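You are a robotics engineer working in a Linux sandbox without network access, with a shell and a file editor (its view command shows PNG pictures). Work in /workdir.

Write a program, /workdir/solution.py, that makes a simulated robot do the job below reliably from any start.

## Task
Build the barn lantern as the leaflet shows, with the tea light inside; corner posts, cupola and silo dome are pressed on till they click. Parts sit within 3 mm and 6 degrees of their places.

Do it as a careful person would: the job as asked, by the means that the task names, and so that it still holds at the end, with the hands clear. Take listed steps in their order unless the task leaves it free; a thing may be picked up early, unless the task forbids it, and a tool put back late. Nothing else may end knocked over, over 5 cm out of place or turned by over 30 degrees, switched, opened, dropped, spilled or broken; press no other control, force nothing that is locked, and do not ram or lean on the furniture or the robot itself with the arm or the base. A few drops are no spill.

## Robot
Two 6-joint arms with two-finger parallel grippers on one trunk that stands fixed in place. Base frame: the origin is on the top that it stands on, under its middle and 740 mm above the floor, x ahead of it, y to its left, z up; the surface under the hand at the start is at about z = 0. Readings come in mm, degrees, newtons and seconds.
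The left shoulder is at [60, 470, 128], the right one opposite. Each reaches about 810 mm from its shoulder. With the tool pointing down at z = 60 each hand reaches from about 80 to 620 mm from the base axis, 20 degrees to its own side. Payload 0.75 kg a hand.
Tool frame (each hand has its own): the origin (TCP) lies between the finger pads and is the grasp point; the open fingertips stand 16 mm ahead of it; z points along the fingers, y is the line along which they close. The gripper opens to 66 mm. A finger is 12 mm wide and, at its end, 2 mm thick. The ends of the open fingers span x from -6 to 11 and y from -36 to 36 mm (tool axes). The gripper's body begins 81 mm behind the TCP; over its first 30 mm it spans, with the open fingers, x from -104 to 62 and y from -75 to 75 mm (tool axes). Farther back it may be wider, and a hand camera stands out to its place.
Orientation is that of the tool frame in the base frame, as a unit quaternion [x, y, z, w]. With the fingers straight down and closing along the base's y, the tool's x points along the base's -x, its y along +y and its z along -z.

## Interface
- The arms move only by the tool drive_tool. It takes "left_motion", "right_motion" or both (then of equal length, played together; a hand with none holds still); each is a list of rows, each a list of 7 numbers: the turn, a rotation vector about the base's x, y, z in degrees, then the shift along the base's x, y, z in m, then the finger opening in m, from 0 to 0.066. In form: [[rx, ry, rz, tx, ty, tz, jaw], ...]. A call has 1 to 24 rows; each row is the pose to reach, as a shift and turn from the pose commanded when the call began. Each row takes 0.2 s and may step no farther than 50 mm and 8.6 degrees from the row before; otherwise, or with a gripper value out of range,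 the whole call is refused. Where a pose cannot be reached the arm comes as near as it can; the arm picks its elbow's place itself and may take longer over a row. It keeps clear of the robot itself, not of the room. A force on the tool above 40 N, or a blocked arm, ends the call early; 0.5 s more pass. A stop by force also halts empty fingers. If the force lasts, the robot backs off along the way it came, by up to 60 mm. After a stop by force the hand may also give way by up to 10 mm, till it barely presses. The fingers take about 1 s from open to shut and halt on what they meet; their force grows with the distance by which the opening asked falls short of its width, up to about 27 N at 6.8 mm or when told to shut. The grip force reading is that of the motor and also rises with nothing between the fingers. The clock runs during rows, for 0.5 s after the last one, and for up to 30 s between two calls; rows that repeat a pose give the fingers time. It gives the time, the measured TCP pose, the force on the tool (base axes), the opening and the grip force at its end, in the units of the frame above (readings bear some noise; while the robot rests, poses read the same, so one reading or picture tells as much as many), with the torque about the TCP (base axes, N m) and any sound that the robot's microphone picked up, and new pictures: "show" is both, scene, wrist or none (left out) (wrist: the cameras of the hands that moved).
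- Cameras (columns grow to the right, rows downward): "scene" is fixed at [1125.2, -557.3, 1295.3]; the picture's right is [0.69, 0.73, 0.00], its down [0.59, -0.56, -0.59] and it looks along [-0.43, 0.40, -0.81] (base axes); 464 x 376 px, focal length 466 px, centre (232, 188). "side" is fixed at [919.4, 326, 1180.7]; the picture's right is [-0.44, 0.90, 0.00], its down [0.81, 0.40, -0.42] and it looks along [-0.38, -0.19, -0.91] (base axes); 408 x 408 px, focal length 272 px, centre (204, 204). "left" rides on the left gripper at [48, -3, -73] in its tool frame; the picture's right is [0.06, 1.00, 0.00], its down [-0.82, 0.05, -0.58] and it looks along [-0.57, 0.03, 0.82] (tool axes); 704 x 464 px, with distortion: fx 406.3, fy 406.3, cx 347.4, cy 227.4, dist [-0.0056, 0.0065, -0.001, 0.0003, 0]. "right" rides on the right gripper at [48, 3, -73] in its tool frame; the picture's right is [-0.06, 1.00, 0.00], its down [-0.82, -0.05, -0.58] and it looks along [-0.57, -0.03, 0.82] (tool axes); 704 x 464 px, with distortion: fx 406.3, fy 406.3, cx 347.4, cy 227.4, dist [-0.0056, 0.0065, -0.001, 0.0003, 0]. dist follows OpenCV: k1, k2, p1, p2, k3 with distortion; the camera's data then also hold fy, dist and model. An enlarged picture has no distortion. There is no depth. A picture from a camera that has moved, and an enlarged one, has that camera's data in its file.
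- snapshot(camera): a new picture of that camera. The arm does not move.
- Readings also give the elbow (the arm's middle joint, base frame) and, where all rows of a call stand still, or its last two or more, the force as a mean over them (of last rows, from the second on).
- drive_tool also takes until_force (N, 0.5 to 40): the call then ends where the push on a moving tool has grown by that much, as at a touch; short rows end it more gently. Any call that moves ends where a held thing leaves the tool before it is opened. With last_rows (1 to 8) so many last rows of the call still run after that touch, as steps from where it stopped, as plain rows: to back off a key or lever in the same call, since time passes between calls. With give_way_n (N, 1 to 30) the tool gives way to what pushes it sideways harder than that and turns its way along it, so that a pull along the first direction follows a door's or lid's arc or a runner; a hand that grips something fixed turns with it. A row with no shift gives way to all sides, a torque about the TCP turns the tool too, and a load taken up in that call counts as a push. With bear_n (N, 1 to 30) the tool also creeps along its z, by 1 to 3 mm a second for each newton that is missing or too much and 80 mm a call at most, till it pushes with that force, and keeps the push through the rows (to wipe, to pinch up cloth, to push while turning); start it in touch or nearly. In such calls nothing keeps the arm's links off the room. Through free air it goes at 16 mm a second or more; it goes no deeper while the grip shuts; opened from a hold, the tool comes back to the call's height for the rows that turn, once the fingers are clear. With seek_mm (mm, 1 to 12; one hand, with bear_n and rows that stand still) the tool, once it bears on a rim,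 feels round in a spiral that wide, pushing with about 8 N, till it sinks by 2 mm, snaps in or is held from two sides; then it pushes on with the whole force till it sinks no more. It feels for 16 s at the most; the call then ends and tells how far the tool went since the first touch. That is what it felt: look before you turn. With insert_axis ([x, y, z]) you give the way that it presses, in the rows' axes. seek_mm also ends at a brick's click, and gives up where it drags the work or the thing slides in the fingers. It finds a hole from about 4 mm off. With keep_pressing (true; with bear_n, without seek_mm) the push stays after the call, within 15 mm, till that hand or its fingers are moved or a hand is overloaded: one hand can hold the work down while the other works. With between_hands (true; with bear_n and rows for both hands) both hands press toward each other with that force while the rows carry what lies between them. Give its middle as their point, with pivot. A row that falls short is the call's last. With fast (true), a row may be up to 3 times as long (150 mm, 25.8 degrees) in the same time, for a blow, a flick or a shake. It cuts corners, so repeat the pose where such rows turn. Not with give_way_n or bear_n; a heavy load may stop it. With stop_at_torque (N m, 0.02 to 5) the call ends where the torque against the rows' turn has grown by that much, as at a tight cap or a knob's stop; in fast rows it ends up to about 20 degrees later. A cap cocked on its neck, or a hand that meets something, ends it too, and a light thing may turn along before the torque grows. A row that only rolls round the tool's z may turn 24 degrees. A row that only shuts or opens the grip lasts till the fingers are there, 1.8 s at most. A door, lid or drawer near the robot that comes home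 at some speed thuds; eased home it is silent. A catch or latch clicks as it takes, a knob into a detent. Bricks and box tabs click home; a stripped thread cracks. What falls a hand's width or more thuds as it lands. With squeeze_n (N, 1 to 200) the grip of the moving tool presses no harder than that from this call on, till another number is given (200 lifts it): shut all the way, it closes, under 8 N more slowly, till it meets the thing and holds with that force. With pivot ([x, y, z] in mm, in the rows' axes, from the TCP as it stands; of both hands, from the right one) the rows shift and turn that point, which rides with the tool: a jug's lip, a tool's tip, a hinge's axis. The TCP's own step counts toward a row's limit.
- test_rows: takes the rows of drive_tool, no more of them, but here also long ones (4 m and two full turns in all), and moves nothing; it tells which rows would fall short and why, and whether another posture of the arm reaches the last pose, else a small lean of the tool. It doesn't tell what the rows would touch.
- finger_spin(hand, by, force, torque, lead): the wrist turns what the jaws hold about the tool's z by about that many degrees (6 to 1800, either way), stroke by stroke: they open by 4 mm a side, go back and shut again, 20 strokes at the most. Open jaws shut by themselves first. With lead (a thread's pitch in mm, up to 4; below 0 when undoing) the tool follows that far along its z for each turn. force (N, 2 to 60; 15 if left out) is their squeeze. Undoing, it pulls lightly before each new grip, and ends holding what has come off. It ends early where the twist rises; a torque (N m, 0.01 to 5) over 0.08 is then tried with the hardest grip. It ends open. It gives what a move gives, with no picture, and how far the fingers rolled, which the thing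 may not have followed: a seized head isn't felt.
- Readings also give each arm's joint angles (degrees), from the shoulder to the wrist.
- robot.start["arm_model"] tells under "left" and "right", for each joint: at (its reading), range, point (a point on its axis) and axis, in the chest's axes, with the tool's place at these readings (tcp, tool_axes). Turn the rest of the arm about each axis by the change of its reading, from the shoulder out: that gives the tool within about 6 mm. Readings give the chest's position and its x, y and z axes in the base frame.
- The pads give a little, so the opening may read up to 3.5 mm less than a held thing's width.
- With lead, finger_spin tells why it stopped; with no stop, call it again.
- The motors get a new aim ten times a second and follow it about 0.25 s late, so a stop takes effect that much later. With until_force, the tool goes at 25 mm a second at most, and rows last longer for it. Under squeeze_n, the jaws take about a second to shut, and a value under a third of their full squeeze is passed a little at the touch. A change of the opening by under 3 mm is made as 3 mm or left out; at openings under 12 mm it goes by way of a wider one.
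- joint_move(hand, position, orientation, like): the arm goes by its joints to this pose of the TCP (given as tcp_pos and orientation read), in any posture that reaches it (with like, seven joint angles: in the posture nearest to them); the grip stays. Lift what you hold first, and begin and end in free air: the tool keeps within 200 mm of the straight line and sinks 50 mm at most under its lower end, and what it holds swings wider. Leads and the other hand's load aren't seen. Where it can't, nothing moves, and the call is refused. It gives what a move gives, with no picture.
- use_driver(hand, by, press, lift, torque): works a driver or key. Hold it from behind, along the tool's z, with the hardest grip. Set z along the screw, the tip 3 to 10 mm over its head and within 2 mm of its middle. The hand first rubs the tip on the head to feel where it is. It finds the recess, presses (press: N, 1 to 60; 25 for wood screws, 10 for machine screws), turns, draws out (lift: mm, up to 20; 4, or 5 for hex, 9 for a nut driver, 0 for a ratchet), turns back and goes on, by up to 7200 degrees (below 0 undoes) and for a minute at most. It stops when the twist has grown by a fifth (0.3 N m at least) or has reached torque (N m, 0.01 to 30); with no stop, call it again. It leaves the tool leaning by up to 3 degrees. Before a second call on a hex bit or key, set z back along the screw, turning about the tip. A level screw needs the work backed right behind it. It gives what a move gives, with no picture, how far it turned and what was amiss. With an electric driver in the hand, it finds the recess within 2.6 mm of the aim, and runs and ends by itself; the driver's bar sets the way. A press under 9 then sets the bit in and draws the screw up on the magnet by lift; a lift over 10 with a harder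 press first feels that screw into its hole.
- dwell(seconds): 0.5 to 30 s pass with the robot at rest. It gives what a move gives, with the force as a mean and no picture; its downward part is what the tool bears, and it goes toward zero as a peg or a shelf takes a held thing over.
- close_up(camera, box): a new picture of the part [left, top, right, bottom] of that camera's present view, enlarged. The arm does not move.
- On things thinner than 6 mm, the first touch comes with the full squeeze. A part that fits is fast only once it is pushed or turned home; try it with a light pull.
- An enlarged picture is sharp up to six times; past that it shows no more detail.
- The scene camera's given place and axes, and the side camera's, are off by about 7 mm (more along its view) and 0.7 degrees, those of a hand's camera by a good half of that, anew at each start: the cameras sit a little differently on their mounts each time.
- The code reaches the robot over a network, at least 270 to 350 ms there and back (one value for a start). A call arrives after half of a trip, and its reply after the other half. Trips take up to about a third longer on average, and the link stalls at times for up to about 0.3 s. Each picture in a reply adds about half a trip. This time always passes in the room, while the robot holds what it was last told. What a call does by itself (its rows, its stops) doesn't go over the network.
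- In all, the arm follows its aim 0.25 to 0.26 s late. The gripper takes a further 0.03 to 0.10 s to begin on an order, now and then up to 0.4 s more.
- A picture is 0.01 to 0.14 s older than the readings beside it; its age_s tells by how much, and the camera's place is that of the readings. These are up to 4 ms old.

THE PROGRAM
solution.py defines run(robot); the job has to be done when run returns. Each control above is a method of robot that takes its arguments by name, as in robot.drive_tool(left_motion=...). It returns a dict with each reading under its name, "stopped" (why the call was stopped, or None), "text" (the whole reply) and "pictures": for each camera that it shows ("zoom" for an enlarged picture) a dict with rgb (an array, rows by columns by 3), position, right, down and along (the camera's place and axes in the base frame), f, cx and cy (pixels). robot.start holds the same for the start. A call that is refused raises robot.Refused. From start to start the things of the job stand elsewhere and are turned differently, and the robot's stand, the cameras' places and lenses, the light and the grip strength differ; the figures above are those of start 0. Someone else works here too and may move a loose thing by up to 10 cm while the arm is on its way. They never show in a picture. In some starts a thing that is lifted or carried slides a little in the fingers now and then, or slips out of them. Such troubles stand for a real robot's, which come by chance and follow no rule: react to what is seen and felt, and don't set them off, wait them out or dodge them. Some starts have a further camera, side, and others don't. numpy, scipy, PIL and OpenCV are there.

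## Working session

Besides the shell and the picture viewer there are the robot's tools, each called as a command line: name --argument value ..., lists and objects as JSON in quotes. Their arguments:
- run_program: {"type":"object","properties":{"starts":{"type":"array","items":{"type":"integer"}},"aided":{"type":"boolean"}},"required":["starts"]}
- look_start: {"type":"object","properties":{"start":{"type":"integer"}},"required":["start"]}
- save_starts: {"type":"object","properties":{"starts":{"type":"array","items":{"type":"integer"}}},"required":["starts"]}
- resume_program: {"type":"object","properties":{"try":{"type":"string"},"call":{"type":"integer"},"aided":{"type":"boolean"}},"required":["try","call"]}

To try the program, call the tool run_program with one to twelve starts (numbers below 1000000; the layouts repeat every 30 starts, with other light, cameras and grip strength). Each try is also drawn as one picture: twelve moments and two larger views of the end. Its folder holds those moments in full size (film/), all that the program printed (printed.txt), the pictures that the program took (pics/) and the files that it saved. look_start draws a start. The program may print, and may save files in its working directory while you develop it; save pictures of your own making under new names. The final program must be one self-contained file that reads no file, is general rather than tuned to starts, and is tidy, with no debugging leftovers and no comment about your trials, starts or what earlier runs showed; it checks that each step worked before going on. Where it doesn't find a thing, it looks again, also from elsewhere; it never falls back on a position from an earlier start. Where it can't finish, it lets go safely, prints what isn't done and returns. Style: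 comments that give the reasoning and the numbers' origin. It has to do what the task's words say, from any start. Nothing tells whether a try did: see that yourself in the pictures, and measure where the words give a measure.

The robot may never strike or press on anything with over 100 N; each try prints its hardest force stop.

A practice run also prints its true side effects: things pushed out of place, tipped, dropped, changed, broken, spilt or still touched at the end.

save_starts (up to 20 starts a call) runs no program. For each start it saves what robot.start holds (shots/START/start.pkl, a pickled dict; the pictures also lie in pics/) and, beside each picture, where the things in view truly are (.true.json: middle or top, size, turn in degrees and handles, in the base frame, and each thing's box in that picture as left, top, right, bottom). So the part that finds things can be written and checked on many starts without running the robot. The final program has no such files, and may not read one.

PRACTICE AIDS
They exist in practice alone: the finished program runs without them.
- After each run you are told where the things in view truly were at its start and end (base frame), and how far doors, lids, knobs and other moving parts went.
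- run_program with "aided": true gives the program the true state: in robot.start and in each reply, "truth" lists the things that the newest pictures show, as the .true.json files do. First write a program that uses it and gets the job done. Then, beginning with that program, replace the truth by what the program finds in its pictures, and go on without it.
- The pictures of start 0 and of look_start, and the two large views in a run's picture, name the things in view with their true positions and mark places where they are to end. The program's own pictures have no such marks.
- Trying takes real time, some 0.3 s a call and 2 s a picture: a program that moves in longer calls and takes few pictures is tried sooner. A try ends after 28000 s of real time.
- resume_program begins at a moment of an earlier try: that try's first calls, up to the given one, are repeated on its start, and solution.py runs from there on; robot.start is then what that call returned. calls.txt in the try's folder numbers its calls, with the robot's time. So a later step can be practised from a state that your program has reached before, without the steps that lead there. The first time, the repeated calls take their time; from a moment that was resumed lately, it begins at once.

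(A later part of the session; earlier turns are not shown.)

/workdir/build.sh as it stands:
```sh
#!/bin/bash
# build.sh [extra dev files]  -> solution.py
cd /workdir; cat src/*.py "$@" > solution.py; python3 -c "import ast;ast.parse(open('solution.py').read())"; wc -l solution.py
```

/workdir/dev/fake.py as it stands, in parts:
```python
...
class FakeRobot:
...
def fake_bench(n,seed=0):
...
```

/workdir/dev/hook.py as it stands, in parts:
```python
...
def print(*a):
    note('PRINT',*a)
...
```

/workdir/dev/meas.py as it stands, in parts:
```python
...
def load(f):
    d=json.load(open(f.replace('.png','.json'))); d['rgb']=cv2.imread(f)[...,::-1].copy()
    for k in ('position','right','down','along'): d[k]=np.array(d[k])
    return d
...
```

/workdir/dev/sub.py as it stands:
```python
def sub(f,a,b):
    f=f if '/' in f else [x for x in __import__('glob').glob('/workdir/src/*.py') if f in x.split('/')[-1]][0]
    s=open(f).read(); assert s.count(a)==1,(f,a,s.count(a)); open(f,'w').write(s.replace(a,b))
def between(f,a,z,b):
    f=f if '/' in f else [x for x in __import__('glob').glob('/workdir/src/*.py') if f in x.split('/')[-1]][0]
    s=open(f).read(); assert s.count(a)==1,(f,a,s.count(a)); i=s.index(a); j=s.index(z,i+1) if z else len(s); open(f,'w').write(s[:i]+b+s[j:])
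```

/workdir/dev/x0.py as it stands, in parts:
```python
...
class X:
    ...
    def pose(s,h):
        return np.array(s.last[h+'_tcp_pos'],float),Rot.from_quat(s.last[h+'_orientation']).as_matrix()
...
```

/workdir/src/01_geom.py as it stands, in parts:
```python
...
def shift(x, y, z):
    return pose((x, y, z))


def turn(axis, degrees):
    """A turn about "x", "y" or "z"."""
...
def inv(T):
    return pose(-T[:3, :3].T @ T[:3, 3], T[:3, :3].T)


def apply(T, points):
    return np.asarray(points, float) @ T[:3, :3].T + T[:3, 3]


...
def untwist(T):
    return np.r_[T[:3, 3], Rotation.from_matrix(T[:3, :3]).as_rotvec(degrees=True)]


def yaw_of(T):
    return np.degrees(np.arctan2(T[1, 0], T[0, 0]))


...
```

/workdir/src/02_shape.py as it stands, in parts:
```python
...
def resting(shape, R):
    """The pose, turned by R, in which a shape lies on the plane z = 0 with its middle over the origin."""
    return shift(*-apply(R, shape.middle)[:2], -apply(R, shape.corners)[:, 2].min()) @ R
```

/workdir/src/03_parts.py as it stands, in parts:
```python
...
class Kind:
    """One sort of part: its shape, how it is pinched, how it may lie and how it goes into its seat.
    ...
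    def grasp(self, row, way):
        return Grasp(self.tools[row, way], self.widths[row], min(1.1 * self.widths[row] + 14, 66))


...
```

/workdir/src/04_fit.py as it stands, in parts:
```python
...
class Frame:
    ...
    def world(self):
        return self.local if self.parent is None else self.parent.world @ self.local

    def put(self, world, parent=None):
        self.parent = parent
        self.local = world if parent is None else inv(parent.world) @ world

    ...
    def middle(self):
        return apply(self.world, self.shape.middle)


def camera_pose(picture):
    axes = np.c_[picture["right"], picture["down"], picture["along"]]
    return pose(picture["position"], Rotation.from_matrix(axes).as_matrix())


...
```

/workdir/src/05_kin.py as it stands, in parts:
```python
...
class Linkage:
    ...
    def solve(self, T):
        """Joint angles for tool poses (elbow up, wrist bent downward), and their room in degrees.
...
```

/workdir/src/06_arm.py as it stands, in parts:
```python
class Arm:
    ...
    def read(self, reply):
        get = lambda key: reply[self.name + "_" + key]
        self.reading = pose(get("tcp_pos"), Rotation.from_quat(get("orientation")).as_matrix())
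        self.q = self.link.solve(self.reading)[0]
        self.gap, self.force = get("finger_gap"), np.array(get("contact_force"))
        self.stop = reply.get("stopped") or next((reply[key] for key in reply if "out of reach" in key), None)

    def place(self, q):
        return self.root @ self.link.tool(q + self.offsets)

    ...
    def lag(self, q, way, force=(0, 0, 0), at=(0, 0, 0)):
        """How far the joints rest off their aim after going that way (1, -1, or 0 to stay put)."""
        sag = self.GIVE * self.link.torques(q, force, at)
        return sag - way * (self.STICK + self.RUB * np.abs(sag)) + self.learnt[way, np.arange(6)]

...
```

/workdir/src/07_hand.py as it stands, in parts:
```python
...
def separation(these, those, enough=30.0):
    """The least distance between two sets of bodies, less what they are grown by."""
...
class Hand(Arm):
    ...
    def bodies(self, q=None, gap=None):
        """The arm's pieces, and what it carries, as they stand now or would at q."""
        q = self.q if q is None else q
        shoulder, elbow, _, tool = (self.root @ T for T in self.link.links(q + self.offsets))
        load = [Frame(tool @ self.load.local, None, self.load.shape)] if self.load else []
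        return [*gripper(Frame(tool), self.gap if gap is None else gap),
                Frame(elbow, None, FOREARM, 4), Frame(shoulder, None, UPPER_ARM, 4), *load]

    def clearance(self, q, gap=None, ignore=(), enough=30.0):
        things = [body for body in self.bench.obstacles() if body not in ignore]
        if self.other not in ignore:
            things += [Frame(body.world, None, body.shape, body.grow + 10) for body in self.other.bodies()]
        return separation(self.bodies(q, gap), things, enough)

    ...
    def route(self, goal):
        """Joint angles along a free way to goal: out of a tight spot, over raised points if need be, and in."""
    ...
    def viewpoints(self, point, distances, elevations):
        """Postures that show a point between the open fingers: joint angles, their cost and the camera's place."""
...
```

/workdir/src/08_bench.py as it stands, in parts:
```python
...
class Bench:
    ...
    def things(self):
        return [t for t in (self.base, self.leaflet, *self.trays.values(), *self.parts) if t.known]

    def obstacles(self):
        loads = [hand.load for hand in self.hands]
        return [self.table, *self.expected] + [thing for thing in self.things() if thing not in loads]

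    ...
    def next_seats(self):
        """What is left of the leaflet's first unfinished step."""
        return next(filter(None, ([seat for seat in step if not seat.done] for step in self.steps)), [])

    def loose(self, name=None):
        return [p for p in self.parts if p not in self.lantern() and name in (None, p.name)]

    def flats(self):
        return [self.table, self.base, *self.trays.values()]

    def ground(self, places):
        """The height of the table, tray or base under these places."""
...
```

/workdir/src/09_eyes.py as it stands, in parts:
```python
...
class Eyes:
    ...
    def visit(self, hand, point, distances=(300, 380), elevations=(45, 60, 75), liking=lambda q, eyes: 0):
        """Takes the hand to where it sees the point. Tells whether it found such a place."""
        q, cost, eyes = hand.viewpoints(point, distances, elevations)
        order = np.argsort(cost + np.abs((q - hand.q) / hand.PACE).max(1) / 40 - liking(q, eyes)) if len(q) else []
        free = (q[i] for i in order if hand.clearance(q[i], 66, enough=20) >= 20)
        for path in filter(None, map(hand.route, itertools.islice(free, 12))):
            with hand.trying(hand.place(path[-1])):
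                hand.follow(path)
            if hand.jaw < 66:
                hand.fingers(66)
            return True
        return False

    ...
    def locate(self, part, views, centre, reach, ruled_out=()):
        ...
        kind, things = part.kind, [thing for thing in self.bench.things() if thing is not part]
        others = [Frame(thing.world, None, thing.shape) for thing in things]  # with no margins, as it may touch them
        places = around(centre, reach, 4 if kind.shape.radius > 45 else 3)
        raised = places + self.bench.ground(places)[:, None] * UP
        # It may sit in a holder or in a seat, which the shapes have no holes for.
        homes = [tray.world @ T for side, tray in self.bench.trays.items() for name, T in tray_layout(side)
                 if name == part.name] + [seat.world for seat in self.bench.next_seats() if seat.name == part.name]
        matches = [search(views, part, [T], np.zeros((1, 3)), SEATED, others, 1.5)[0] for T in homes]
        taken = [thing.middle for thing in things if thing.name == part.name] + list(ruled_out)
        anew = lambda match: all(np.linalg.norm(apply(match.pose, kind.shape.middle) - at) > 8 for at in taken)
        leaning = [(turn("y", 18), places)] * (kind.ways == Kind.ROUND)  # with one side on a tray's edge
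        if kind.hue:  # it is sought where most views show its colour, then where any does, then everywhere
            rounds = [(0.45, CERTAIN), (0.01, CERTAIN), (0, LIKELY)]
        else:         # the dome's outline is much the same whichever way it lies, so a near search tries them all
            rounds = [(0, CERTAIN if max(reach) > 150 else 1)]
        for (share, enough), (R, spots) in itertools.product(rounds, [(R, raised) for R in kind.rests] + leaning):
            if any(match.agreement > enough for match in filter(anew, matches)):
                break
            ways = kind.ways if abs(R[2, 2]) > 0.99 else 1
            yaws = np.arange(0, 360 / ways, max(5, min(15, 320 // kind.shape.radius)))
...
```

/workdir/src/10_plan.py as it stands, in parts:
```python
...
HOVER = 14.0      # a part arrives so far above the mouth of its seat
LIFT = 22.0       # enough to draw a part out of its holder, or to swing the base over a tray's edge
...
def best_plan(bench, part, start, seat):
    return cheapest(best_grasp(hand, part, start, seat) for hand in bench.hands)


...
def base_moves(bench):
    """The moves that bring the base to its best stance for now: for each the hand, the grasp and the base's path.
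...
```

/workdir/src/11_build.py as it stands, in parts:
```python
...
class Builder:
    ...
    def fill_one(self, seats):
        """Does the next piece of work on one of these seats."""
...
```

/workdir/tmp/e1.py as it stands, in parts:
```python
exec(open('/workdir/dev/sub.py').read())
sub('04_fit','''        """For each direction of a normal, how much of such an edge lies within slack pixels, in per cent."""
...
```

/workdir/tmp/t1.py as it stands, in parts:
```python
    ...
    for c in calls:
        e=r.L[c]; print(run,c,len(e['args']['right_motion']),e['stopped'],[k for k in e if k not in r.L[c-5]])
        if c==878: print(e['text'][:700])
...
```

```bash
cd /workdir && python3 - <<'E'
import glob,os,json
C=[l.split() for l in open('runs/041_start171/calls.txt')]
P=sorted({(int(os.path.basename(f).split('_')[0]),os.path.basename(f)[:-4].split('_')[1]) for f in glob.glob('runs/041_start171/pics/*.png')})
print([p for p in P if p[0]<30]); print([(c[0],c[3][:2]) for c in C[:30]])
P=[p for p in P if p[0]>0]
S=[c for c in C if c[3] in('snapshot','close_up')]
print(len(P),len(S))
for p,c in zip(P,S):
    if 214<p[0]<250: print(p,c)
n=[int(c[0]) for p,c in zip(P,S) if p[0]==226][0]
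print([(c[0],c[1],c[3][:2]) for c in C[n-1:n+14]])
E
cat dev/truth.py dev/lib.py | head -70; ls shots | tr '\n' ' '
```

```text
[(0, 'left'), (0, 'right'), (0, 'scene'), (0, 'side'), (6, 'scene'), (7, 'zoom'), (8, 'zoom'), (9, 'zoom'), (10, 'zoom'), (11, 'zoom'), (12, 'zoom'), (13, 'zoom'), (14, 'zoom'), (16, 'zoom'), (19, 'right'), (20, 'left'), (23, 'left'), (26, 'left'), (29, 'left')]
[('1', 'dr'), ('2', 'jo'), ('3', 'dr'), ('4', 'jo'), ('5', 'sn'), ('6', 'cl'), ('7', 'cl'), ('8', 'cl'), ('9', 'cl'), ('10', 'cl'), ('11', 'cl'), ('12', 'cl'), ('13', 'cl'), ('14', 'cl'), ('15', 'dr'), ('16', 'dr'), ('17', 'sn'), ('18', 'sn'), ('19', 'dr'), ('20', 'sn'), ('21', 'dr'), ('22', 'sn'), ('23', 'dr'), ('24', 'sn'), ('25', 'dr'), ('26', 'sn'), ('27', 'dr'), ('28', 'sn'), ('29', 'dr'), ('30', 'dr')]
395 395
(215, 'right') ['182', '436.1', 's', 'snapshot']
(216, 'zoom') ['183', '436.6', 's', 'close_up']
(218, 'right') ['185', '442.4', 's', 'snapshot']
(219, 'zoom') ['186', '442.9', 's', 'close_up']
(222, 'right') ['189', '450.6', 's', 'snapshot']
(223, 'zoom') ['190', '451.1', 's', 'close_up']
(225, 'right') ['192', '454.0', 's', 'snapshot']
(226, 'zoom') ['193', '454.6', 's', 'close_up']
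(236, 'zoom') ['202', '477.1', 's', 'close_up']
(237, 'zoom') ['203', '477.7', 's', 'close_up']
(240, 'right') ['206', '482.9', 's', 'snapshot']
(243, 'right') ['208', '485.4', 's', 'snapshot']
(245, 'right') ['210', '489.6', 's', 'snapshot']
(247, 'right') ['212', '492.0', 's', 'snapshot']
(249, 'zoom') ['214', '496.5', 's', 'close_up']
[('193', '454.6', 'cl'), ('194', '456.7', 'dr'), ('195', '458.7', 'dr'), ('196', '460.8', 'dr'), ('197', '465.4', 'dr'), ('198', '467.4', 'dr'), ('199', '473.1', 'dr'), ('200', '475.6', 'dr'), ('201', '476.7', 'jo'), ('202', '477.1', 'cl'), ('203', '477.7', 'cl'), ('204', '480.3', 'dr'), ('205', '482.6', 'dr'), ('206', '482.9', 'sn'), ('207', '485.0', 'dr')]
def truth(s):
    out={}
    for f in glob.glob(f'/workdir/shots/{s}/pics/*.true.json'):
        for t in json.load(open(f))['things']: out[(t['name'],tuple(t['centre']))]=t
    return list(out.values())
def tray_parts(T):
    g=lambda n:sorted([t for t in T if t['name']==n],key=lambda t:t['centre'][1])
    sw=g('barn side wall'); po=g('barn corner post')
    return [sw[0],g('barn door wall')[0],po[0],po[1]],[sw[1],g('barn rear wall')[0],po[2],po[3],g('picket fence')[0]]
import glob,sys,pickle,json,os,time
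for _f in sorted(glob.glob('/workdir/src/*.py')): exec(compile(open(_f).read(),_f,'exec'),globals())
np.set_printoptions(precision=2,suppress=True,linewidth=200)
def angle_between(a,b): return np.degrees(np.arccos(np.clip(unit(a)@unit(b),-1,1)))
def load(f):
    d=json.load(open(f.replace('.png','.json'))); d['rgb']=cv2.imread(f)[...,::-1].copy()
    for k in ('position','right','down','along'): d[k]=np.array(d[k])
    return d
def loadlog(run):
    """log entries with their pictures"""
    L=pickle.load(open(run+'/log.pkl','rb'))
    files=sorted(glob.glob(run+'/pics/*.png')); js=[(f,json.load(open(f.replace('.png','.json')))) for f in files]; used=set()
    for e in L:
        for c,p in e['pics'].items():
            for f,j in js:
                if f not in used and f.endswith(c+'.png') and np.allclose(j['position'],p['position']) and abs(j['cx']-p['cx'])<.01 and abs(j['cy']-p['cy'])<.01 and abs(j.get('age_s',0)-p.get('age_s',0))<1e-6:
                    p['file']=f; used.add(f); break
    return L
def tcp(e,h): return pose(e[h+'_tcp_pos'],Rotation.from_quat(e[h+'_orientation']).as_matrix())
def draw(view,seen,bodies=(),s=1.0,col=(0,255,255),spacing=4):
    im=cv2.resize(view.rgb[...,::-1],None,fx=s,fy=s,interpolation=cv2.INTER_CUBIC)
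    for b in seen:
        P,uv,n=view.outline(b,bodies,spacing,2000)
        for u in (uv+.5)*s-.5: cv2.circle(im,tuple(int(round(a*16)) for a in u),10,col,-1,cv2.LINE_AA,4)
    return im
sys.path.insert(0,'/workdir'); from mont import mont
def plot(series,w=500,h=260,title=''):
    """series: list of (x,y,mode)"""
    im=np.full((h,w,3),255,'u1'); X=np.concatenate([np.asarray(s[0],float) for s in series]); Y=np.concatenate([np.asarray(s[1],float) for s in series])
    x0,x1,y0,y1=X.min(),X.max()+1e-9,Y.min(),Y.max()+1e-9; cols=[(200,0,0),(0,0,220),(0,150,0),(200,0,200),(0,160,200),(0,0,0)]
    for i,s in enumerate(series):
        P=np.c_[45+(np.asarray(s[0])-x0)/(x1-x0)*(w-55),h-20-(np.asarray(s[1])-y0)/(y1-y0)*(h-35)].round().astype(int)
        if len(s)<3: cv2.polylines(im,[P],0,cols[i%6],1,cv2.LINE_AA)
        for p in P: cv2.circle(im,tuple(p.tolist()),2,cols[i%6],-1)
    for f in np.linspace(0,1,5):
        cv2.putText(im,'%.3g'%(y0+f*(y1-y0)),(0,int(h-17-f*(h-35))),0,.35,(0,0,0)); cv2.putText(im,'%.3g'%(x0+f*(x1-x0)),(int(35+f*(w-65)),h-4),0,.35,(0,0,0))
    cv2.putText(im,title,(w//2-40,11),0,.4,(0,0,0)); return im
def hulls(view,bodies,im=None,s=1.0,col=(0,255,255)):
    if im is None: im=cv2.resize(view.rgb[...,::-1],None,fx=s,fy=s,interpolation=cv2.INTER_CUBIC)
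    for b in bodies:
        for p in b.shape.pieces: cv2.polylines(im,[cv2.convexHull((np.clip(view.project(apply(b.world,p)),-3000,3000)*s).astype(np.int32))],1,col,1,cv2.LINE_AA)
    return im
0 1 10 11 12 13 14 15 16 17 18 19 2 20 21 22 23 24 25 26 27 28 29 3 4 5 6 7 8 9 
```

save_starts --starts '[171]'

```text
shots/171: start.pkl, pics/000_scene.true.json, pics/000_right.true.json, pics/000_left.true.json, pics/000_side.true.json
```

```bash
cd /workdir && cat > tmp/p171.py <<'E'
exec(open('/workdir/dev/fake.py').read())
b=fake_bench(171); M=base_moves(b)[0]
b.base.local=M[-1][2][-1].copy(); b.base.local[2,3]=0; print('base',b.base.middle,yaw_of(b.base.world))
p=b.loose('tea light')[0]; s=b.seats[0]; pl=best_plan(b,p,p.world,s); h=pl.hand
T=p.world@pl.grasp.tool; print(pl.cost,h.name,pl.grasp.width,T[:3].round(2))
j=load('/workdir/runs/041_start171/pics/225_right.png'); print((camera_pose(j)@inv(h.told_mount)@shift(0,0,20))[:3].round(2))
h.q=h.solve(shift(0,0,LIFT)@T)[0]; h.frame.local=h.tool; h.gap=36; h.jaw=0; h.load=p; p.parent=h.frame; p.local=inv(pl.grasp.tool)
G=shift(0,0,s.entry+HOVER)@s.world@pl.spin@inv(p.local)
path=h.route(h.solve(G)[0]); post=min(b.loose('post'),key=lambda t:np.linalg.norm(t.middle[:2]-(571,-252)))
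for q in [h.q]+path:
    B=h.bodies(q); print(q.round(),h.place(q)[:3,3].round(),'clear %.0f'%h.clearance(q),'post',[round(separation([x],[post],80)) for x in B])
E
python3 tmp/p171.py
cat > solution.py <<'E'
def run(robot):
    s=robot.start
    print(s['text'][:900])
    r=robot.close_up(camera='scene',box=[40,80,340,320])
    for t in r.get('truth',[]):
        if 'post' in t['name'] or 'tea' in t['name']: print(t['name'],t['centre'],t.get('tilt'))
E
```

```text
base [414.    59.     7.15] 74.0
0.9993906124996571 right 38.0 [[   0.98    0.05   -0.17  519.62]
 [   0.05   -1.     -0.01 -301.07]
 [  -0.17    0.     -0.98   37.44]]
[[   0.97   -0.2     0.1   517.26]
 [  -0.2    -0.98    0.   -298.58]
 [   0.09   -0.02   -1.     35.11]]
[  19.   38.   66.    3.   86. -164.] [ 520. -301.   59.] clear 9 post [13, 57, 33, 80, 80, 30]
[  19.   36.   67.    3.   87. -164.] [ 515. -303.   70.] clear 16 post [19, 59, 44, 80, 80, 35]
[  19.   34.   68.    3.   87. -164.] [ 510. -305.   81.] clear 23 post [27, 60, 55, 80, 80, 37]
[  19.   33.   69.    3.   88. -164.] [ 505. -307.   92.] clear 25 post [33, 62, 65, 80, 80, 41]
[  19.   32.   69.    3.   88. -164.] [ 506. -306.  102.] clear 26 post [33, 61, 77, 80, 80, 39]
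[  19.   29.   68.    3.   88. -164.] [ 507. -306.  122.] clear 26 post [33, 60, 80, 80, 80, 37]
[  19.   26.   68.    3.   88. -164.] [ 508. -305.  153.] clear 27 post [56, 58, 80, 80, 80, 44]
[  19.   22.   68.    3.   88. -164.] [ 507. -306.  184.] clear 30 post [80, 80, 80, 80, 80, 71]
[  20.   22.   66.    3.   88. -159.] [ 507. -294.  189.] clear 30 post [80, 80, 80, 80, 80, 76]
[  22.   23.   65.    3.   88. -152.] [ 508. -280.  188.] clear 30 post [80, 80, 80, 80, 80, 76]
[  23.   24.   64.    2.   87. -145.] [ 508. -266.  188.] clear 30 post [80, 80, 80, 80, 80, 75]
[  25.   25.   63.    2.   87. -138.] [ 508. -252.  188.] clear 30 post [80, 80, 80, 80, 80, 75]
[  27.   26.   62.    2.   87. -131.] [ 507. -237.  187.] clear 30 post [80, 80, 80, 80, 80, 74]
[  28.   27.   61.    2.   87. -124.] [ 506. -223.  187.] clear 30 post [80, 80, 80, 80, 80, 74]
[  30.   27.   59.    2.   86. -117.] [ 504. -208.  186.] clear 30 post [80, 80, 80, 80, 80, 73]
[  31.   28.   58.    2.   86. -110.] [ 501. -194.  186.] clear 30 post [80, 80, 80, 80, 80, 74]
[  33.   29.   57.    2.   86. -103.] [ 498. -179.  185.] clear 30 post [80, 80, 80, 80, 80, 74]
[ 34.  30.  56.   2.  85. -96.] [ 495. -164.  185.] clear 30 post [80, 80, 80, 80, 80, 75]
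[ 36.  31.  55.   2.  85. -89.] [ 491. -150.  184.] clear 30 post [80, 80, 80, 80, 80, 75]
[ 38.  31.  53.   2.  85. -82.] [ 487. -135.  184.] clear 30 post [80, 80, 80, 80, 80, 80]
[ 39.  32.  52.   2.  84. -75.] [ 482. -120.  183.] clear 30 post [80, 80, 80, 80, 80, 80]
[ 41.  33.  51.   2.  84. -68.] [ 476. -106.  182.] clear 30 post [80, 80, 80, 80, 80, 80]
[ 42.  34.  50.   1.  84. -61.] [470. -91. 182.] clear 30 post [80, 80, 80, 80, 80, 80]
[ 44.  35.  49.   1.  84. -54.] [463. -77. 181.] clear 30 post [80, 80, 80, 80, 80, 80]
[ 45.  35.  47.   1.  83. -47.] [456. -63. 181.] clear 30 post [80, 80, 80, 80, 80, 80]
[ 47.  36.  46.   1.  83. -41.] [448. -49. 180.] clear 30 post [80, 80, 80, 80, 80, 80]
[ 48.  37.  45.   1.  83. -34.] [440. -35. 179.] clear 30 post [80, 80, 80, 80, 80, 80]
[ 50.  38.  44.   1.  82. -27.] [432. -21. 178.] clear 30 post [80, 80, 80, 80, 80, 80]
[ 52.  39.  43.   1.  82. -20.] [422.  -7. 178.] clear 30 post [80, 80, 80, 80, 80, 80]
[ 53.  40.  41.   1.  82. -13.] [413.   6. 177.] clear 30 post [80, 80, 80, 80, 80, 80]
[55. 40. 40.  1. 82. -6.] [403.  19. 176.] clear 30 post [80, 80, 80, 80, 80, 80]
[55. 43. 39.  1. 82. -4.] [402.  26. 156.] clear 30 post [80, 80, 80, 80, 80, 80]
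[55. 47. 38.  1. 82. -4.] [404.  30. 127.] clear 30 post [80, 80, 80, 80, 80, 80]
[55. 50. 36.  1. 82. -4.] [406.  32.  98.] clear 30 post [80, 80, 80, 80, 80, 80]
[55. 52. 35.  1. 82. -4.] [407.  33.  79.] clear 30 post [80, 80, 80, 80, 80, 80]
[55. 54. 35.  1. 82. -4.] [407.  33.  69.] clear 26 post [80, 80, 80, 80, 80, 80]
[55. 53. 37.  1. 79. -4.] [407.  33.  57.] clear 14 post [80, 80, 80, 80, 80, 80]
```

resume_program --try "041_start171" --call 197 --aided true

```text
start 171: the program ran to its end; ended at 466 s after 1 calls; force stops 0; side effects: none; picture: runs/043_start171/film.png
truly, at the start (base frame, mm): barn yard base middle [474.0, 69.0, 7.0], turned -91.0 degrees; led tea light middle [521.0, -301.0, 27.0], turned 108.0 degrees; barn side wall middle [508.0, -143.0, 40.0], turned 86.0 degrees; barn side wall middle [576.0, 272.0, 40.0], turned 90.0 degrees; barn door wall middle [460.0, -267.0, 60.0], turned 86.0 degrees; barn rear wall middle [536.0, 399.0, 60.0], turned 90.0 degrees; barn roof middle [389.0, -187.0, 43.0], turned -92.0 degrees; fish weather vane middle [375.0, 402.0, 15.0], turned -34.0 degrees; barn silo middle [487.0, 459.0, 58.0], turned 130.0 degrees; picket fence middle [501.0, 267.0, 28.0], turned 90.0 degrees; barn corner post middle [567.0, -307.0, 45.0], turned 86.0 degrees; barn corner post middle [646.0, 432.0, 45.0], turned 90.0 degrees; barn corner post middle [571.0, -252.0, 45.0], turned 86.0 degrees; barn corner post middle [646.0, 377.0, 45.0], turned 90.0 degrees; barn cupola middle [349.0, 326.0, 14.0], turned -154.0 degrees; silo dome middle [672.0, 244.0, 20.0], turned 142.0 degrees
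truly, at the end (base frame, mm): barn yard base middle [395.0, 38.0, 7.0], turned 89.0 degrees; led tea light middle [513.0, 184.0, 17.0], turned -41.0 degrees; barn side wall middle [508.0, -143.0, 40.0], turned 86.0 degrees; barn side wall middle [576.0, 272.0, 40.0], turned 90.0 degrees; barn door wall middle [460.0, -267.0, 60.0], turned 86.0 degrees; barn rear wall middle [536.0, 399.0, 60.0], turned 90.0 degrees; barn roof middle [389.0, -187.0, 43.0], turned -92.0 degrees; fish weather vane middle [375.0, 402.0, 15.0], turned -34.0 degrees; barn silo middle [487.0, 459.0, 58.0], turned 130.0 degrees; picket fence middle [501.0, 267.0, 28.0], turned 90.0 degrees; barn corner post middle [567.0, -307.0, 45.0], turned 86.0 degrees; barn corner post middle [646.0, 432.0, 45.0], turned 90.0 degrees; barn corner post middle [627.0, -250.0, 13.0], turned 88.0 degrees; barn corner post middle [646.0, 377.0, 45.0], turned 90.0 degrees; barn cupola middle [349.0, 326.0, 14.0], turned -154.0 degrees; silo dome middle [672.0, 244.0, 20.0], turned 142.0 degrees
clock: 465.4
left_tcp_pos: [330.3, 516.1, 280.4]
left_orientation: [0.001, 1.0, 0.001, -0.001]
left_contact_force: [-1.5, -0.3, -1.5]
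left_moment: [-0.05, -0.12, -0.03]
left_finger_gap: 65.9
left_grasp_force: 0.0
left_joint angles: [-9.6, -15.3, 0.0, 96.3, -0.1, 99.1, -9.8]
left_elbow: [39.2, 465.9, 432.8]
right_tcp_pos: [485.9, -283.0, 268.4]
right_orientation: [0.93, -0.292, 0.177, -0.139]
right_contact_force: [0.8, 1.4, 1.0]
right_moment: [-0.07, -0.02, -0.08]
right_finger_gap: 0.0
right_grasp_force: 18.8
right_joint angles: [24.4, 3.7, 0.0, 81.6, -1.7, 68.7, -120.5]
right_elbow: [131.8, -437.2, 424.0]
right joints allow a turn about the tool's z of: [290.0, -50.0]
chest position: [-0.1, 0.0, 128.0]
chest axes: [[1.0, 0.0, 0.0], [0.0, 1.0, 0.0], [0.0, 0.0, 1.0]]
heard: thud
stopped in row 16 (right hand): the held thing left the tool; the commanded pose is now the measured one
led tea light [556.0, 118.0, 18.0] 92
barn corner post [567.0, -307.0, 45.0] 0
barn corner post [646.0, 432.0, 45.0] 0
barn corner post [627.0, -250.0, 13.0] 99
barn corner post [646.0, 377.0, 45.0] 0
```

```bash
cd /workdir && cp tmp/src039/solution.py solution.py
```

```text
(no output)
```

```bash
cd /workdir && cat > tmp/e.py <<'E'
exec(open('dev/sub.py').read())
sub('09_eyes','''        taken = [thing.middle for thing in things if thing.name == part.name] + list(ruled_out)
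        anew = lambda match: all(np.linalg.norm(apply(match.pose, kind.shape.middle) - at) > 8 for at in taken)
        leaning = [(turn("y", 18), places)] * (kind.ways == Kind.ROUND)  # with one side on a tray's edge
''','''        # A post's long lines fit a standing twin at any height, so places are told apart as seen from above.
        taken = [thing.middle for thing in things if thing.name == part.name] + list(ruled_out)
        anew = lambda match: all(np.hypot(*(apply(match.pose, kind.shape.middle) - at)[:2]) > 8 for at in taken)
        # With one side on a tray's edge, a round part stands askew, and a lying post slopes either way.
        slopes = (80, 99) if part.name == "post" else (18,) * (kind.ways == Kind.ROUND)
        leaning = [(turn("y", slope), places) for slope in slopes]
''')
E
python3 tmp/e.py; cat > tmp/p171b.py <<'E'
import sys; A=sys.argv[1:]; sys.argv=sys.argv[:1]
exec(open('/workdir/dev/sim.py').read())
os.environ['TH']='2.5'
def go(n,setter):
    global out
    B=Builder.__new__(Builder); B.bench=b=fake_bench(n); B.eyes=Eyes.__new__(Eyes); B.eyes.bench=b; B.base_to_move=True; t0=time.time(); out=[]
    while b.next_seats()[0].name=='tea light':
        try: B.fill_one(b.next_seats())
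        except Setback: pass
    setter(b)
    while (seats:=b.next_seats())[0].name=='post':
        try: B.fill_one(seats)
        except (Setback,ValueError) as e:
            if 0<b.daring and out.count('dare')<6: out.append('dare'); continue
            out.append('FAIL %s'%e); break
    print(n,' '.join(out),'%.0fs'%(time.time()-t0),flush=True)
def real(b):
    post=min(b.loose('post'),key=lambda t:np.linalg.norm(t.middle[:2]-(571,-252)))
    post.local=pose((627,-250,13))@turn('z',-2)@turn('y',99)@pose(-post.shape.middle)
def rnd(seed):
    def f(b):
        rng=np.random.default_rng(seed); p=b.loose('post')[rng.integers(4)]; home=p.middle
        while 1:
            c=home+(b.base.middle-home)*rng.uniform()*(seed%3>0)+rng.normal(0,35,3); c[2]=b.ground(c[None])[0]
            p.local=pose(c)@resting(p.shape,turn('z',rng.uniform(0,360))@p.kind.rests[1])
            if c[0]<690 and separation([p],[t for t in b.things() if t is not p and t not in b.flats()])>3 and separation([p],b.flats())>-.5 and np.ptp(b.ground(apply(p.world,p.shape.corners)))==0: break
        out.append('LIE %s yaw %.0f'%(c.round(),np.degrees(np.arctan2(p.world[1,2],p.world[0,2]))))
    return f
for a in A: go(171,real) if a=='r' else go(int(a)%30,rnd(int(a)))
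E
(timeout 560 python3 tmp/p171b.py r 1 2 3 4 > tmp/o1.txt 2>&1 &  timeout 560 python3 tmp/p171b.py 5 6 7 8 9 > tmp/o2.txt 2>&1; wait); cat tmp/o1.txt tmp/o2.txt
```

```text
171 [tea  lL->414,59,74] (post:r3.5/w14/11>21) post:r3.4/w14/44>45 80s
1 [tea  l->393,-41,94] (tea :r1.8/w38/19>0) LIE [570. 277.   8.] yaw -90 dare dare (post:l5.8/w14/6>6) post:l3.6/w14/39>50 140s
2 [tea  L->407,69,77] LIE [550. 184.   0.] yaw -39 (post:l3.5/w14/6>6) post:l3.5/w14/44>45 102s
3 [tea  l->374,32,83] LIE [534. 363.   8.] yaw 141 (post:l4.2/w14/1>1) post:l3.7/w14/44>45 103s
4 [tea  rr->424,-1,66] LIE [ 543. -148.    0.] yaw 136 [post l->424,-11,51] (post:r3.5/w14/1>1) post:r3.5/w14/44>45 94s
5 [tea  l->374,46,80] LIE [ 538. -222.    8.] yaw -105 dare (post:r5.2/w14/4>4) post:r3.8/w14/39>50 115s
6 [tea  R->350,-91,71] LIE [672. 280.   0.] yaw 162 dare (post:l6.3/w14/24>24) post:r4.0/w14/39>50 140s
7 [tea  L->420,-10,93] LIE [507. 299.   8.] yaw -175 dare dare dare dare (post:l6.3/w14/1>1) post:l3.3/w14/49>40 212s
```

```bash
cd /workdir && grep -h -o "the [a-z ]* has slipped" runs/*/notes.txt runs/*/printed.txt | sort | uniq -c; ls -d runs/0[2-4]* | wc -l; grep -l "has slipped" runs/*/notes.txt runs/*/printed.txt | tr '\n' ' '
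cat > tmp/fresh.py <<'E'

_run2=run
def run(robot):
    if not robot.start.get('pictures'):
        class W:
            def __init__(s): s.start=dict(robot.start,pictures={c:robot.snapshot(camera=c)['pictures'][c] for c in ('scene','left','right')})
            def __getattr__(s,n): return getattr(robot,n)
        return _run2(W())
    _run2(robot)
STOP_AFTER=lambda s,p:s.bench.next_seats()[0].name=='side wall'
E
./build.sh dev/hook.py tmp/fresh.py
```

```text
      1 the base has slipped
      2 the dome has slipped
      2 the roof has slipped
      2 the tea light has slipped
     10 the vane has slipped
150
runs/018_start1/notes.txt runs/020_start4/notes.txt runs/021_start14/notes.txt runs/021_start16/notes.txt runs/021_start6/notes.txt runs/024_start38/notes.txt runs/026_start49/notes.txt runs/026_start67/notes.txt runs/039_start135/printed.txt runs/041_start171/printed.txt 2463 solution.py
```

resume_program --try "041_start171" --call 201 --aided true

```text
start 171: the program ran to its end; ended at 1291 s after 427 calls; force stops 1, the hardest at 47 N; side effects: none; picture: runs/044_start171/film.png
truly, at the start (base frame, mm): barn yard base middle [474.0, 69.0, 7.0], turned -91.0 degrees; led tea light middle [521.0, -301.0, 27.0], turned 108.0 degrees; barn side wall middle [508.0, -143.0, 40.0], turned 86.0 degrees; barn side wall middle [576.0, 272.0, 40.0], turned 90.0 degrees; barn door wall middle [460.0, -267.0, 60.0], turned 86.0 degrees; barn rear wall middle [536.0, 399.0, 60.0], turned 90.0 degrees; barn roof middle [389.0, -187.0, 43.0], turned -92.0 degrees; fish weather vane middle [375.0, 402.0, 15.0], turned -34.0 degrees; barn silo middle [487.0, 459.0, 58.0], turned 130.0 degrees; picket fence middle [501.0, 267.0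, 28.0], turned 90.0 degrees; barn corner post middle [567.0, -307.0, 45.0], turned 86.0 degrees; barn corner post middle [646.0, 432.0, 45.0], turned 90.0 degrees; barn corner post middle [571.0, -252.0, 45.0], turned 86.0 degrees; barn corner post middle [646.0, 377.0, 45.0], turned 90.0 degrees; barn cupola middle [349.0, 326.0, 14.0], turned -154.0 degrees; silo dome middle [672.0, 244.0, 20.0], turned 142.0 degrees
truly, at the end (base frame, mm): barn yard base middle [396.0, 37.0, 7.0], turned 88.0 degrees; led tea light middle [395.0, 10.0, 24.0], turned 30.0 degrees; barn side wall middle [507.0, -142.0, 40.0], turned 87.0 degrees; barn side wall middle [576.0, 272.0, 40.0], turned 90.0 degrees; barn door wall middle [460.0, -267.0, 60.0], turned 87.0 degrees; barn rear wall middle [536.0, 399.0, 60.0], turned 90.0 degrees; barn roof middle [389.0, -186.0, 43.0], turned -92.0 degrees; fish weather vane middle [375.0, 402.0, 15.0], turned -34.0 degrees; barn silo middle [487.0, 459.0, 58.0], turned 130.0 degrees; picket fence middle [501.0, 267.0, 28.0], turned 90.0 degrees; barn corner post middle [440.0, -34.0, 42.0], turned -2.0 degrees; barn corner post middle [443.0, 50.0, 42.0], turned -2.0 degrees; barn corner post middle [348.0, -31.0, 42.0], turned 178.0 degrees; barn corner post middle [351.0, 53.0, 42.0], turned -2.0 degrees; barn cupola middle [349.0, 326.0, 14.0], turned -154.0 degrees; silo dome middle [672.0, 244.0, 20.0], turned 142.0 degrees
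seats 5 setbacks 1
MB 359 cpu 144 wall 975
```

```bash
cd /workdir; for d in runs/039_*; do echo "== $d"; sort $d/printed.txt | uniq -c | cut -c1-160 | head -8; done; cat runs/039_start135/printed.txt | cut -c1-200 | head -30; grep -n -E "PRINT|STOP|SEEK|EXC|FAILED|CARRY|DONE|locate post|stock|PRESS" runs/044_start171/notes.txt | cut -c1-220
```

```text
== runs/039_start134
== runs/039_start135
      1 Setback: the tea light has slipped out of the right hand.
== runs/039_start136
      1 Setback: the left hand finds no free way.
== runs/039_start137
== runs/039_start138
== runs/039_start139
== runs/039_start141
== runs/039_start142
== runs/039_start143
== runs/039_start144
== runs/039_start147
== runs/039_start149
Setback: the tea light has slipped out of the right hand.
11: 123  783.1 stock tea light:err [-5.4 -2.6 -0.2] tilt 1/0 roof:err [-3.7 -2.7  0.2] tilt 1/0 cupola:err [-0.3 -2.9 -0.6] tilt 76/77 vane:err [ 0.8 -2.  -0.3] tilt 0/0 silo:err [ 0.7 -4.5 -0.7] tilt 1/0 dome:err [-0.8 
13: 127  823.3 STOP stopped in row 13 (right hand): the force on the tool passed its limit at 47 N (the readings are from after the stop); the commanded pose is now the measured one
14: 127  823.3 PRINT Setback: the right arm has stopped: stopped in row 13 (right hand): the force on the tool passed its limit at 47 N (the readings are from after the stop); the commanded pose is now the measured one.
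17: 138  842.3 CARRY tea light right cost 0.25 slant 5 from [ 339. -526.   19.] to [393.   6.  25.] 
27: 185  908.7 DONE tea light [ 0.3  0.2 -0.4  0.2  0.   0. ]
30: 194  929.7 CARRY post left cost 0.66 slant 20 from [647. 427.  45.] to [439.  47.  42.] 
41: 245 1000.7 DONE post clicked
44: 256 1023.2 CARRY post left cost 0.17 slant 10 from [647. 372.  45.] to [348.  50.  42.] 
55: 308 1093.5 DONE post clicked
58: 318 1113.1 CARRY post right cost 0.04 slant 5 from [ 564. -311.   45.] to [437. -37.  42.] 
69: 365 1185.3 DONE post clicked
72: 377 1212.2 CARRY post right cost 0.00 slant 0 from [ 567. -256.   45.] to [345. -34.  42.] 
83: 421 1278.2 DONE post clicked
84: 424 1291.1 PRINT Not done: a side wall is not in its place.
85: 424 1291.1 PRINT Not done: a side wall is not in its place.
86: 424 1291.1 PRINT Not done: a rear wall is not in its place.
87: 424 1291.1 PRINT Not done: a door wall is not in its place.
88: 424 1291.1 PRINT Not done: a roof is not in its place.
89: 424 1291.1 PRINT Not done: a cupola is not in its place.
90: 424 1291.1 PRINT Not done: a vane is not in its place.
91: 424 1291.1 PRINT Not done: a silo is not in its place.
92: 424 1291.1 PRINT Not done: a dome is not in its place.
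93: 424 1291.1 PRINT Not done: a fence is not in its place.
```

```bash
cd /workdir && sed -n '1,18p' runs/044_start171/notes.txt | cut -c1-420; cat > tmp/q.py <<'E'
exec(open('/workdir/dev/fake.py').read())
L=pickle.load(open('runs/044_start171/log.pkl','rb'))
for e in L[120:134]:
    if 'right_tcp_pos' in e: print(e['n'],e['what'],list(e['args'])[:1],len(e['args'].get('right_motion',[])),e['clock'],e['right_tcp_pos'],e['right_joint angles'],e['right_contact_force'],e['right_finger_gap'],e.get('heard'),str(e['stopped'])[:30])
print(L[127]['text'])
S=pickle.load(open('runs/044_start171/states.pkl','rb'))[123]
b=Bench(FakeRobot(171))
for h,d in zip(b.hands,S['hands']):
    for k,v in d.items(): setattr(h,k,v)
    h.frame.local=h.tool
for t,(T,k) in zip((b.base,b.leaflet,*b.trays.values(),*b.parts),S['things']): t.put(T); t.known=k
h=b.hands[0]; print(h.offsets,untwist(h.root))
A=h.aim
for e in L[124:128]:
    for i,r in enumerate(e['args'].get('right_motion',[])):
        T=pose(A[:3,3]+1000*np.array(r[3:6]),Rotation.from_rotvec(r[:3],degrees=True).as_matrix()@A[:3,:3]); q=h.link.solve(T)[0]; q=q+h.lag(q,np.zeros(6,int))
        B=h.bodies(q,66); d=[(round(separation([x],[t],99)),k,getattr(t,'name','table')) for k,x in enumerate(B) for t in b.obstacles()]
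        print(e['n'],i+1,q.round(),h.place(q)[:3,3].round(),min(d))
    if 'right_motion' in e['args']: A=T
E
python3 tmp/q.py
```

```text
  13  491.3 TEXT heard: thud
  68  661.4 CAL None [2.5 0.5 0.4 1.9 1.3 2.1 0.8 0.8 0.7 1.6 0.8 0.8 0.7 2.3 1.6 0.7 0.8 0.9]
 109  723.3   locate roof 0.87 [ 385. -190.   43.] err [-3.7 -2.7  0.2] tilt 1/0
 109  723.3   locate silo 0.92 [488. 455.  57.] err [ 0.7 -4.5 -0.7] tilt 1/0
 109  723.3   locate vane 0.85 [376. 399.  15.] err [ 0.9 -3.2 -0.1] tilt 0/0
 109  723.3   locate tea light 0.92 [ 339. -526.   19.] err [-5.4 -2.6 -0.2] tilt 1/0
 109  723.3   locate dome 0.84 [672. 240.  19.] err [ 0.4 -4.1 -1.1] tilt 6/0
 109  723.3   locate cupola 0.90 [349. 323.  13.] err [-0.3 -2.9 -0.6] tilt 76/77
 116  767.9   gauge vane  ag 0.88 v4 t2 chg [-0.1  1.2 -0.2 -0.5  0.3  0. ] err [ 0.8 -2.  -0.3] tilt 0/0
 123  783.1   gauge dome  ag 0.91 v4 t2 chg [-1.2 -1.3  1.1  3.1 -4.7 -0.7] err [-0.8 -5.4  0.1] tilt 1/0
 123  783.1 stock tea light:err [-5.4 -2.6 -0.2] tilt 1/0 roof:err [-3.7 -2.7  0.2] tilt 1/0 cupola:err [-0.3 -2.9 -0.6] tilt 76/77 vane:err [ 0.8 -2.  -0.3] tilt 0/0 silo:err [ 0.7 -4.5 -0.7] tilt 1/0 dome:err [-0.8 -5.4  0.1] tilt 1/0 ('right', [0.1, 0.0, 0.2, -0.6, 1.0, -0.1]) ('left', [0.1, 0.0, 0.0, -2.2, -0.3, -2.1])
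 123  783.1 STEP tea light 1
 127  823.3 STOP stopped in row 13 (right hand): the force on the tool passed its limit at 47 N (the readings are from after the stop); the commanded pose is now the measured one
 127  823.3 PRINT Setback: the right arm has stopped: stopped in row 13 (right hand): the force on the tool passed its limit at 47 N (the readings are from after the stop); the commanded pose is now the measured one.
 129  827.7 STEP tea light 1
 138  842.3   gauge tea light  ag 0.94 v4 t2 chg [ 0.7 -0.5  0.3  1.1  0.2  2.7] err [-4.7 -3.1  0. ] tilt 0/0
 138  842.3 CARRY tea light right cost 0.25 slant 5 from [ 339. -526.   19.] to [393.   6.  25.] 
 143  853.2   aim tea light [0.4 0.  0.3] pts 389 0.95
120 drive_tool ['left_motion'] 0 781.5 [329.7, -516.5, 280.6] [-9.8, -15.5, 0.0, 96.4, -0.1, 99.0, -9.8] [6.9, -0.4, 3.8] 65.9 None None
121 drive_tool ['left_motion'] 0 783.1 [329.7, -516.5, 280.6] [-9.8, -15.5, 0.0, 96.4, -0.1, 99.0, -9.8] [7.1, 0.5, 4.3] 65.9 None None
126 drive_tool ['left_motion'] 0 819.8 [329.7, -516.6, 280.6] [-9.8, -15.5, 0.0, 96.4, -0.1, 99.0, -9.8] [6.4, 0.2, 4.7] 65.9 None None
127 drive_tool ['right_motion'] 14 823.3 [348.3, -582.6, 113.4] [-38.0, 13.7, 0.0, 104.5, 26.5, 94.2, -79.1] [-2.0, 0.0, 4.0] 65.1 None stopped in row 13 (right hand)
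128 drive_tool ['right_motion'] 12 826.7 [330.4, -517.4, 276.5] [-10.0, -15.0, 0.0, 96.7, 0.1, 99.0, -9.5] [0.5, -1.6, -3.5] 65.9 None None
129 joint_move ['hand'] 0 827.7 [330.7, -517.5, 279.6] [-10.0, -15.2, 0.0, 96.3, 0.1, 99.0, -9.5] [0.1, -0.5, -4.0] 65.9 None None
132 drive_tool ['right_motion'] 15 833.6 [354.5, -443.2, 63.2] [25.9, 24.7, 0.0, 106.9, -31.6, 95.7, 60.1] [1.6, -0.3, 2.5] 65.9 None None
clock: 823.3
left_tcp_pos: [330.4, 518.2, 280.9]
left_orientation: [-0.001, 1.0, 0.0, 0.001]
left_contact_force: [-0.6, 0.2, -0.9]
left_moment: [0.08, -0.11, 0.1]
left_finger_gap: 65.9
left_grasp_force: 0.1
left_joint angles: [-10.1, -15.3, 0.0, 96.2, 0.0, 99.1, -10.1]
left_elbow: [39.1, 466.1, 433.0]
right_tcp_pos: [348.3, -582.6, 113.4]
right_orientation: [-0.282, 0.892, 0.349, 0.05]
right_contact_force: [-2.0, 0.0, 4.0]
right_moment: [-0.5, -0.25, 0.09]
right_finger_gap: 65.1
right_grasp_force: 0.0
right_joint angles: [-38.0, 13.7, 0.0, 104.5, 26.5, 94.2, -79.1]
right_elbow: [161.9, -549.8, 405.1]
right joints allow a turn about the tool's z of: [250.0, -90.0]
chest position: [-0.1, 0.0, 128.0]
chest axes: [[1.0, 0.0, 0.0001], [0.0, 1.0, -0.0002], [-0.0001, 0.0002, 1.0]]
stops so far: 1, the hardest at 47 N
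stopped in row 13 (right hand): the force on the tool passed its limit at 47 N (the readings are from after the stop); the commanded pose is now the measured one
[ 0.07  0.05  0.23 -0.58  0.97 -0.11] [ 0.48 -2.53 -0.77 -0.06 -0.28  0.  ]
127 1 [-11. -14.  97.   1.  99. -12.] [ 327. -523.  271.] (99, 0, 'base')
127 2 [-13. -12.  98.   2.  98. -17.] [ 331. -528.  258.] (99, 0, 'base')
127 3 [-16.  -9.  98.   5.  98. -23.] [ 337. -535.  239.] (99, 0, 'base')
127 4 [-19.  -6.  99.   7.  97. -30.] [ 340. -542.  220.] (99, 0, 'base')
127 5 [-21.  -3. 100.  10.  96. -37.] [ 343. -550.  201.] (99, 0, 'base')
127 6 [-24.   1. 101.  12.  96. -44.] [ 345. -558.  182.] (99, 0, 'base')
127 7 [-27.   4. 102.  14.  95. -50.] [ 345. -566.  164.] (97, 0, 'tea light')
127 8 [-30.   7. 102.  17.  95. -57.] [ 345. -573.  146.] (77, 0, 'tea light')
127 9 [-33.  10. 103.  19.  94. -64.] [ 343. -580.  128.] (58, 0, 'tea light')
127 10 [-36.  13. 104.  22.  93. -70.] [ 341. -587.  111.] (54, 0, 'tea light')
127 11 [-39.  16. 105.  24.  93. -77.] [ 338. -594.   94.] (58, 0, 'tea light')
127 12 [-42.  20. 105.  26.  92. -84.] [ 335. -600.   78.] (42, 0, 'table')
127 13 [-44.  22. 106.  28.  92. -88.] [ 332. -604.   67.] (32, 0, 'table')
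127 14 [-45.  23. 106.  29.  91. -91.] [ 331. -606.   62.] (26, 0, 'table')
```

```bash
cd /workdir && python3 - <<'E'
import cv2,numpy as np,glob,json,os
fs=[]
for f in sorted(glob.glob('runs/044_start171/pics/*_right.png')):
    j=json.load(open(f[:-3]+'json')); p=np.array(j['position']); d=np.array([320,-640,20])-p; d/=np.linalg.norm(d)
    fs.append((-d@j['along'],f))
fs=[f for _,f in sorted(fs)[:3]]; print(fs)
r=lambda f:cv2.resize(cv2.imread(f),(600,420))
cv2.imwrite('tmp/d171.jpg',np.vstack([np.hstack([r('shots/171/pics/000_scene.png'),r(fs[0])]),np.hstack([r(fs[1]),r(fs[2])])]))
E
python3 - <<'E'
import pickle,glob,json
names={}
for n in list(range(30))+[171]:
    for f in glob.glob(f'/workdir/shots/{n}/pics/*.true.json'):
        for t in json.load(open(f))['things']: names.setdefault(t['name'],[]).append(t.get('centre') or t.get('top'))
import numpy as np
for k,v in names.items(): v=np.array([x for x in v if x]); print(k,len(v),v.min(0),v.max(0))
E
```

```text
['runs/044_start171/pics/383_right.png', 'runs/044_start171/pics/387_right.png', 'runs/044_start171/pics/392_right.png']
barn yard base 124 [ 421. -111.    7.] [582. 224.   7.]
led tea light 124 [ 413. -416.   23.] [685.  17.  27.]
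barn side wall 248 [ 411. -321.   40.] [584. 412.  40.]
barn door wall 124 [ 365. -446.   60.] [ 564. -132.   60.]
barn rear wall 124 [382. 226.  60.] [565. 529.  60.]
barn roof 124 [ 313. -384.   38.] [469. -49.  43.]
fish weather vane 120 [252.  65.   4.] [432. 458.  23.]
barn silo 124 [280. 222.  21.] [588. 548.  58.]
picket fence 124 [380. 107.  28.] [510. 393.  28.]
barn corner post 496 [ 474. -484.   45.] [679. 583.  45.]
barn cupola 120 [251. 141.  11.] [409. 441.  22.]
silo dome 124 [532.  20.  16.] [672. 433.  20.]
barn lantern leaflet 8 [170.  29. 133.] [216.  34. 133.]
```

View /workdir/tmp/d171.jpg

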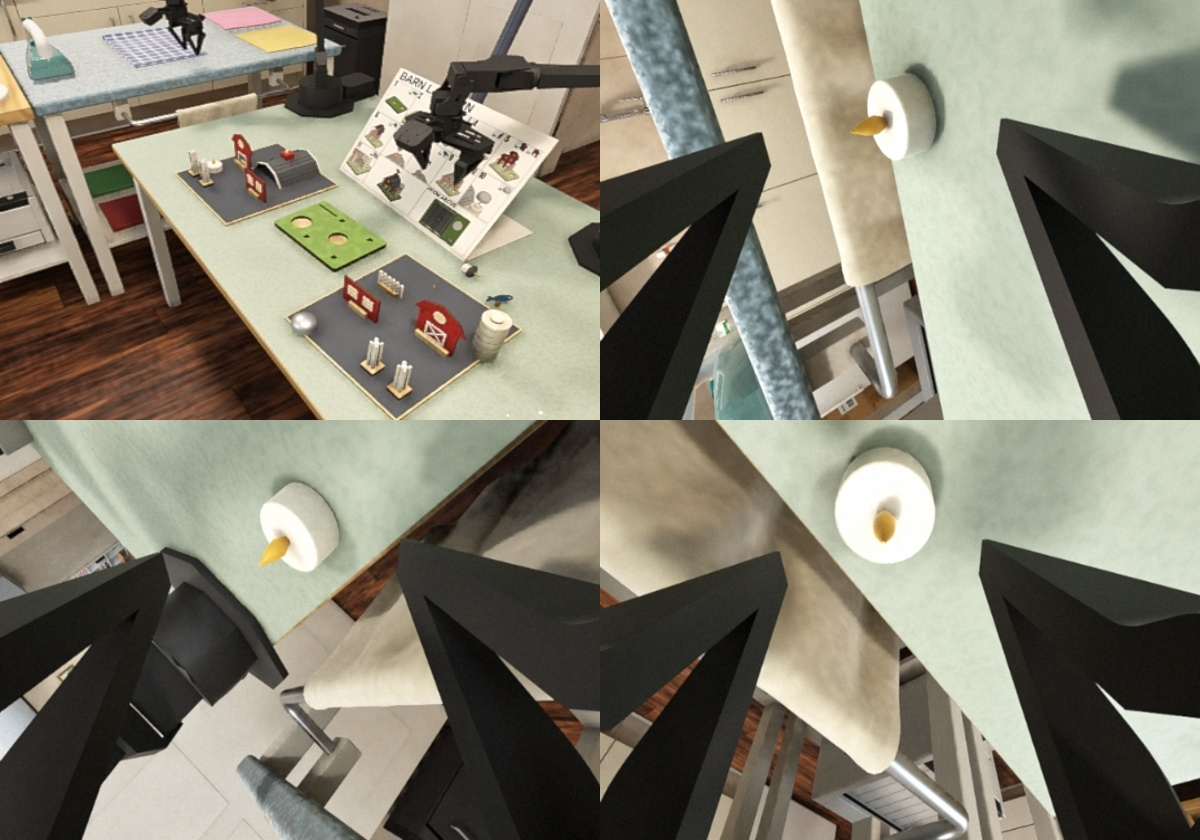

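```bash
cd /workdir && cat > tmp/e.py <<'E'
exec(open('dev/sub.py').read())
sub('09_eyes','''        q, cost, eyes = hand.viewpoints(point, distances, elevations)
''','''        q, cost, eyes = hand.viewpoints(point, distances, elevations)
        # Higher furniture may stand beside the table, so from 170 mm outside the trays on, the hand keeps high.
        outside = np.max([side * (eyes - tray.middle)[:, 1] - 130 for side, tray in self.bench.trays.items()], axis=0)
        cost = cost + 20 * ((outside > 170) & (eyes[:, 2] < 230))
''')
E
python3 tmp/e.py; ./build.sh dev/hook.py tmp/fresh.py
```

```text
2466 solution.py
```

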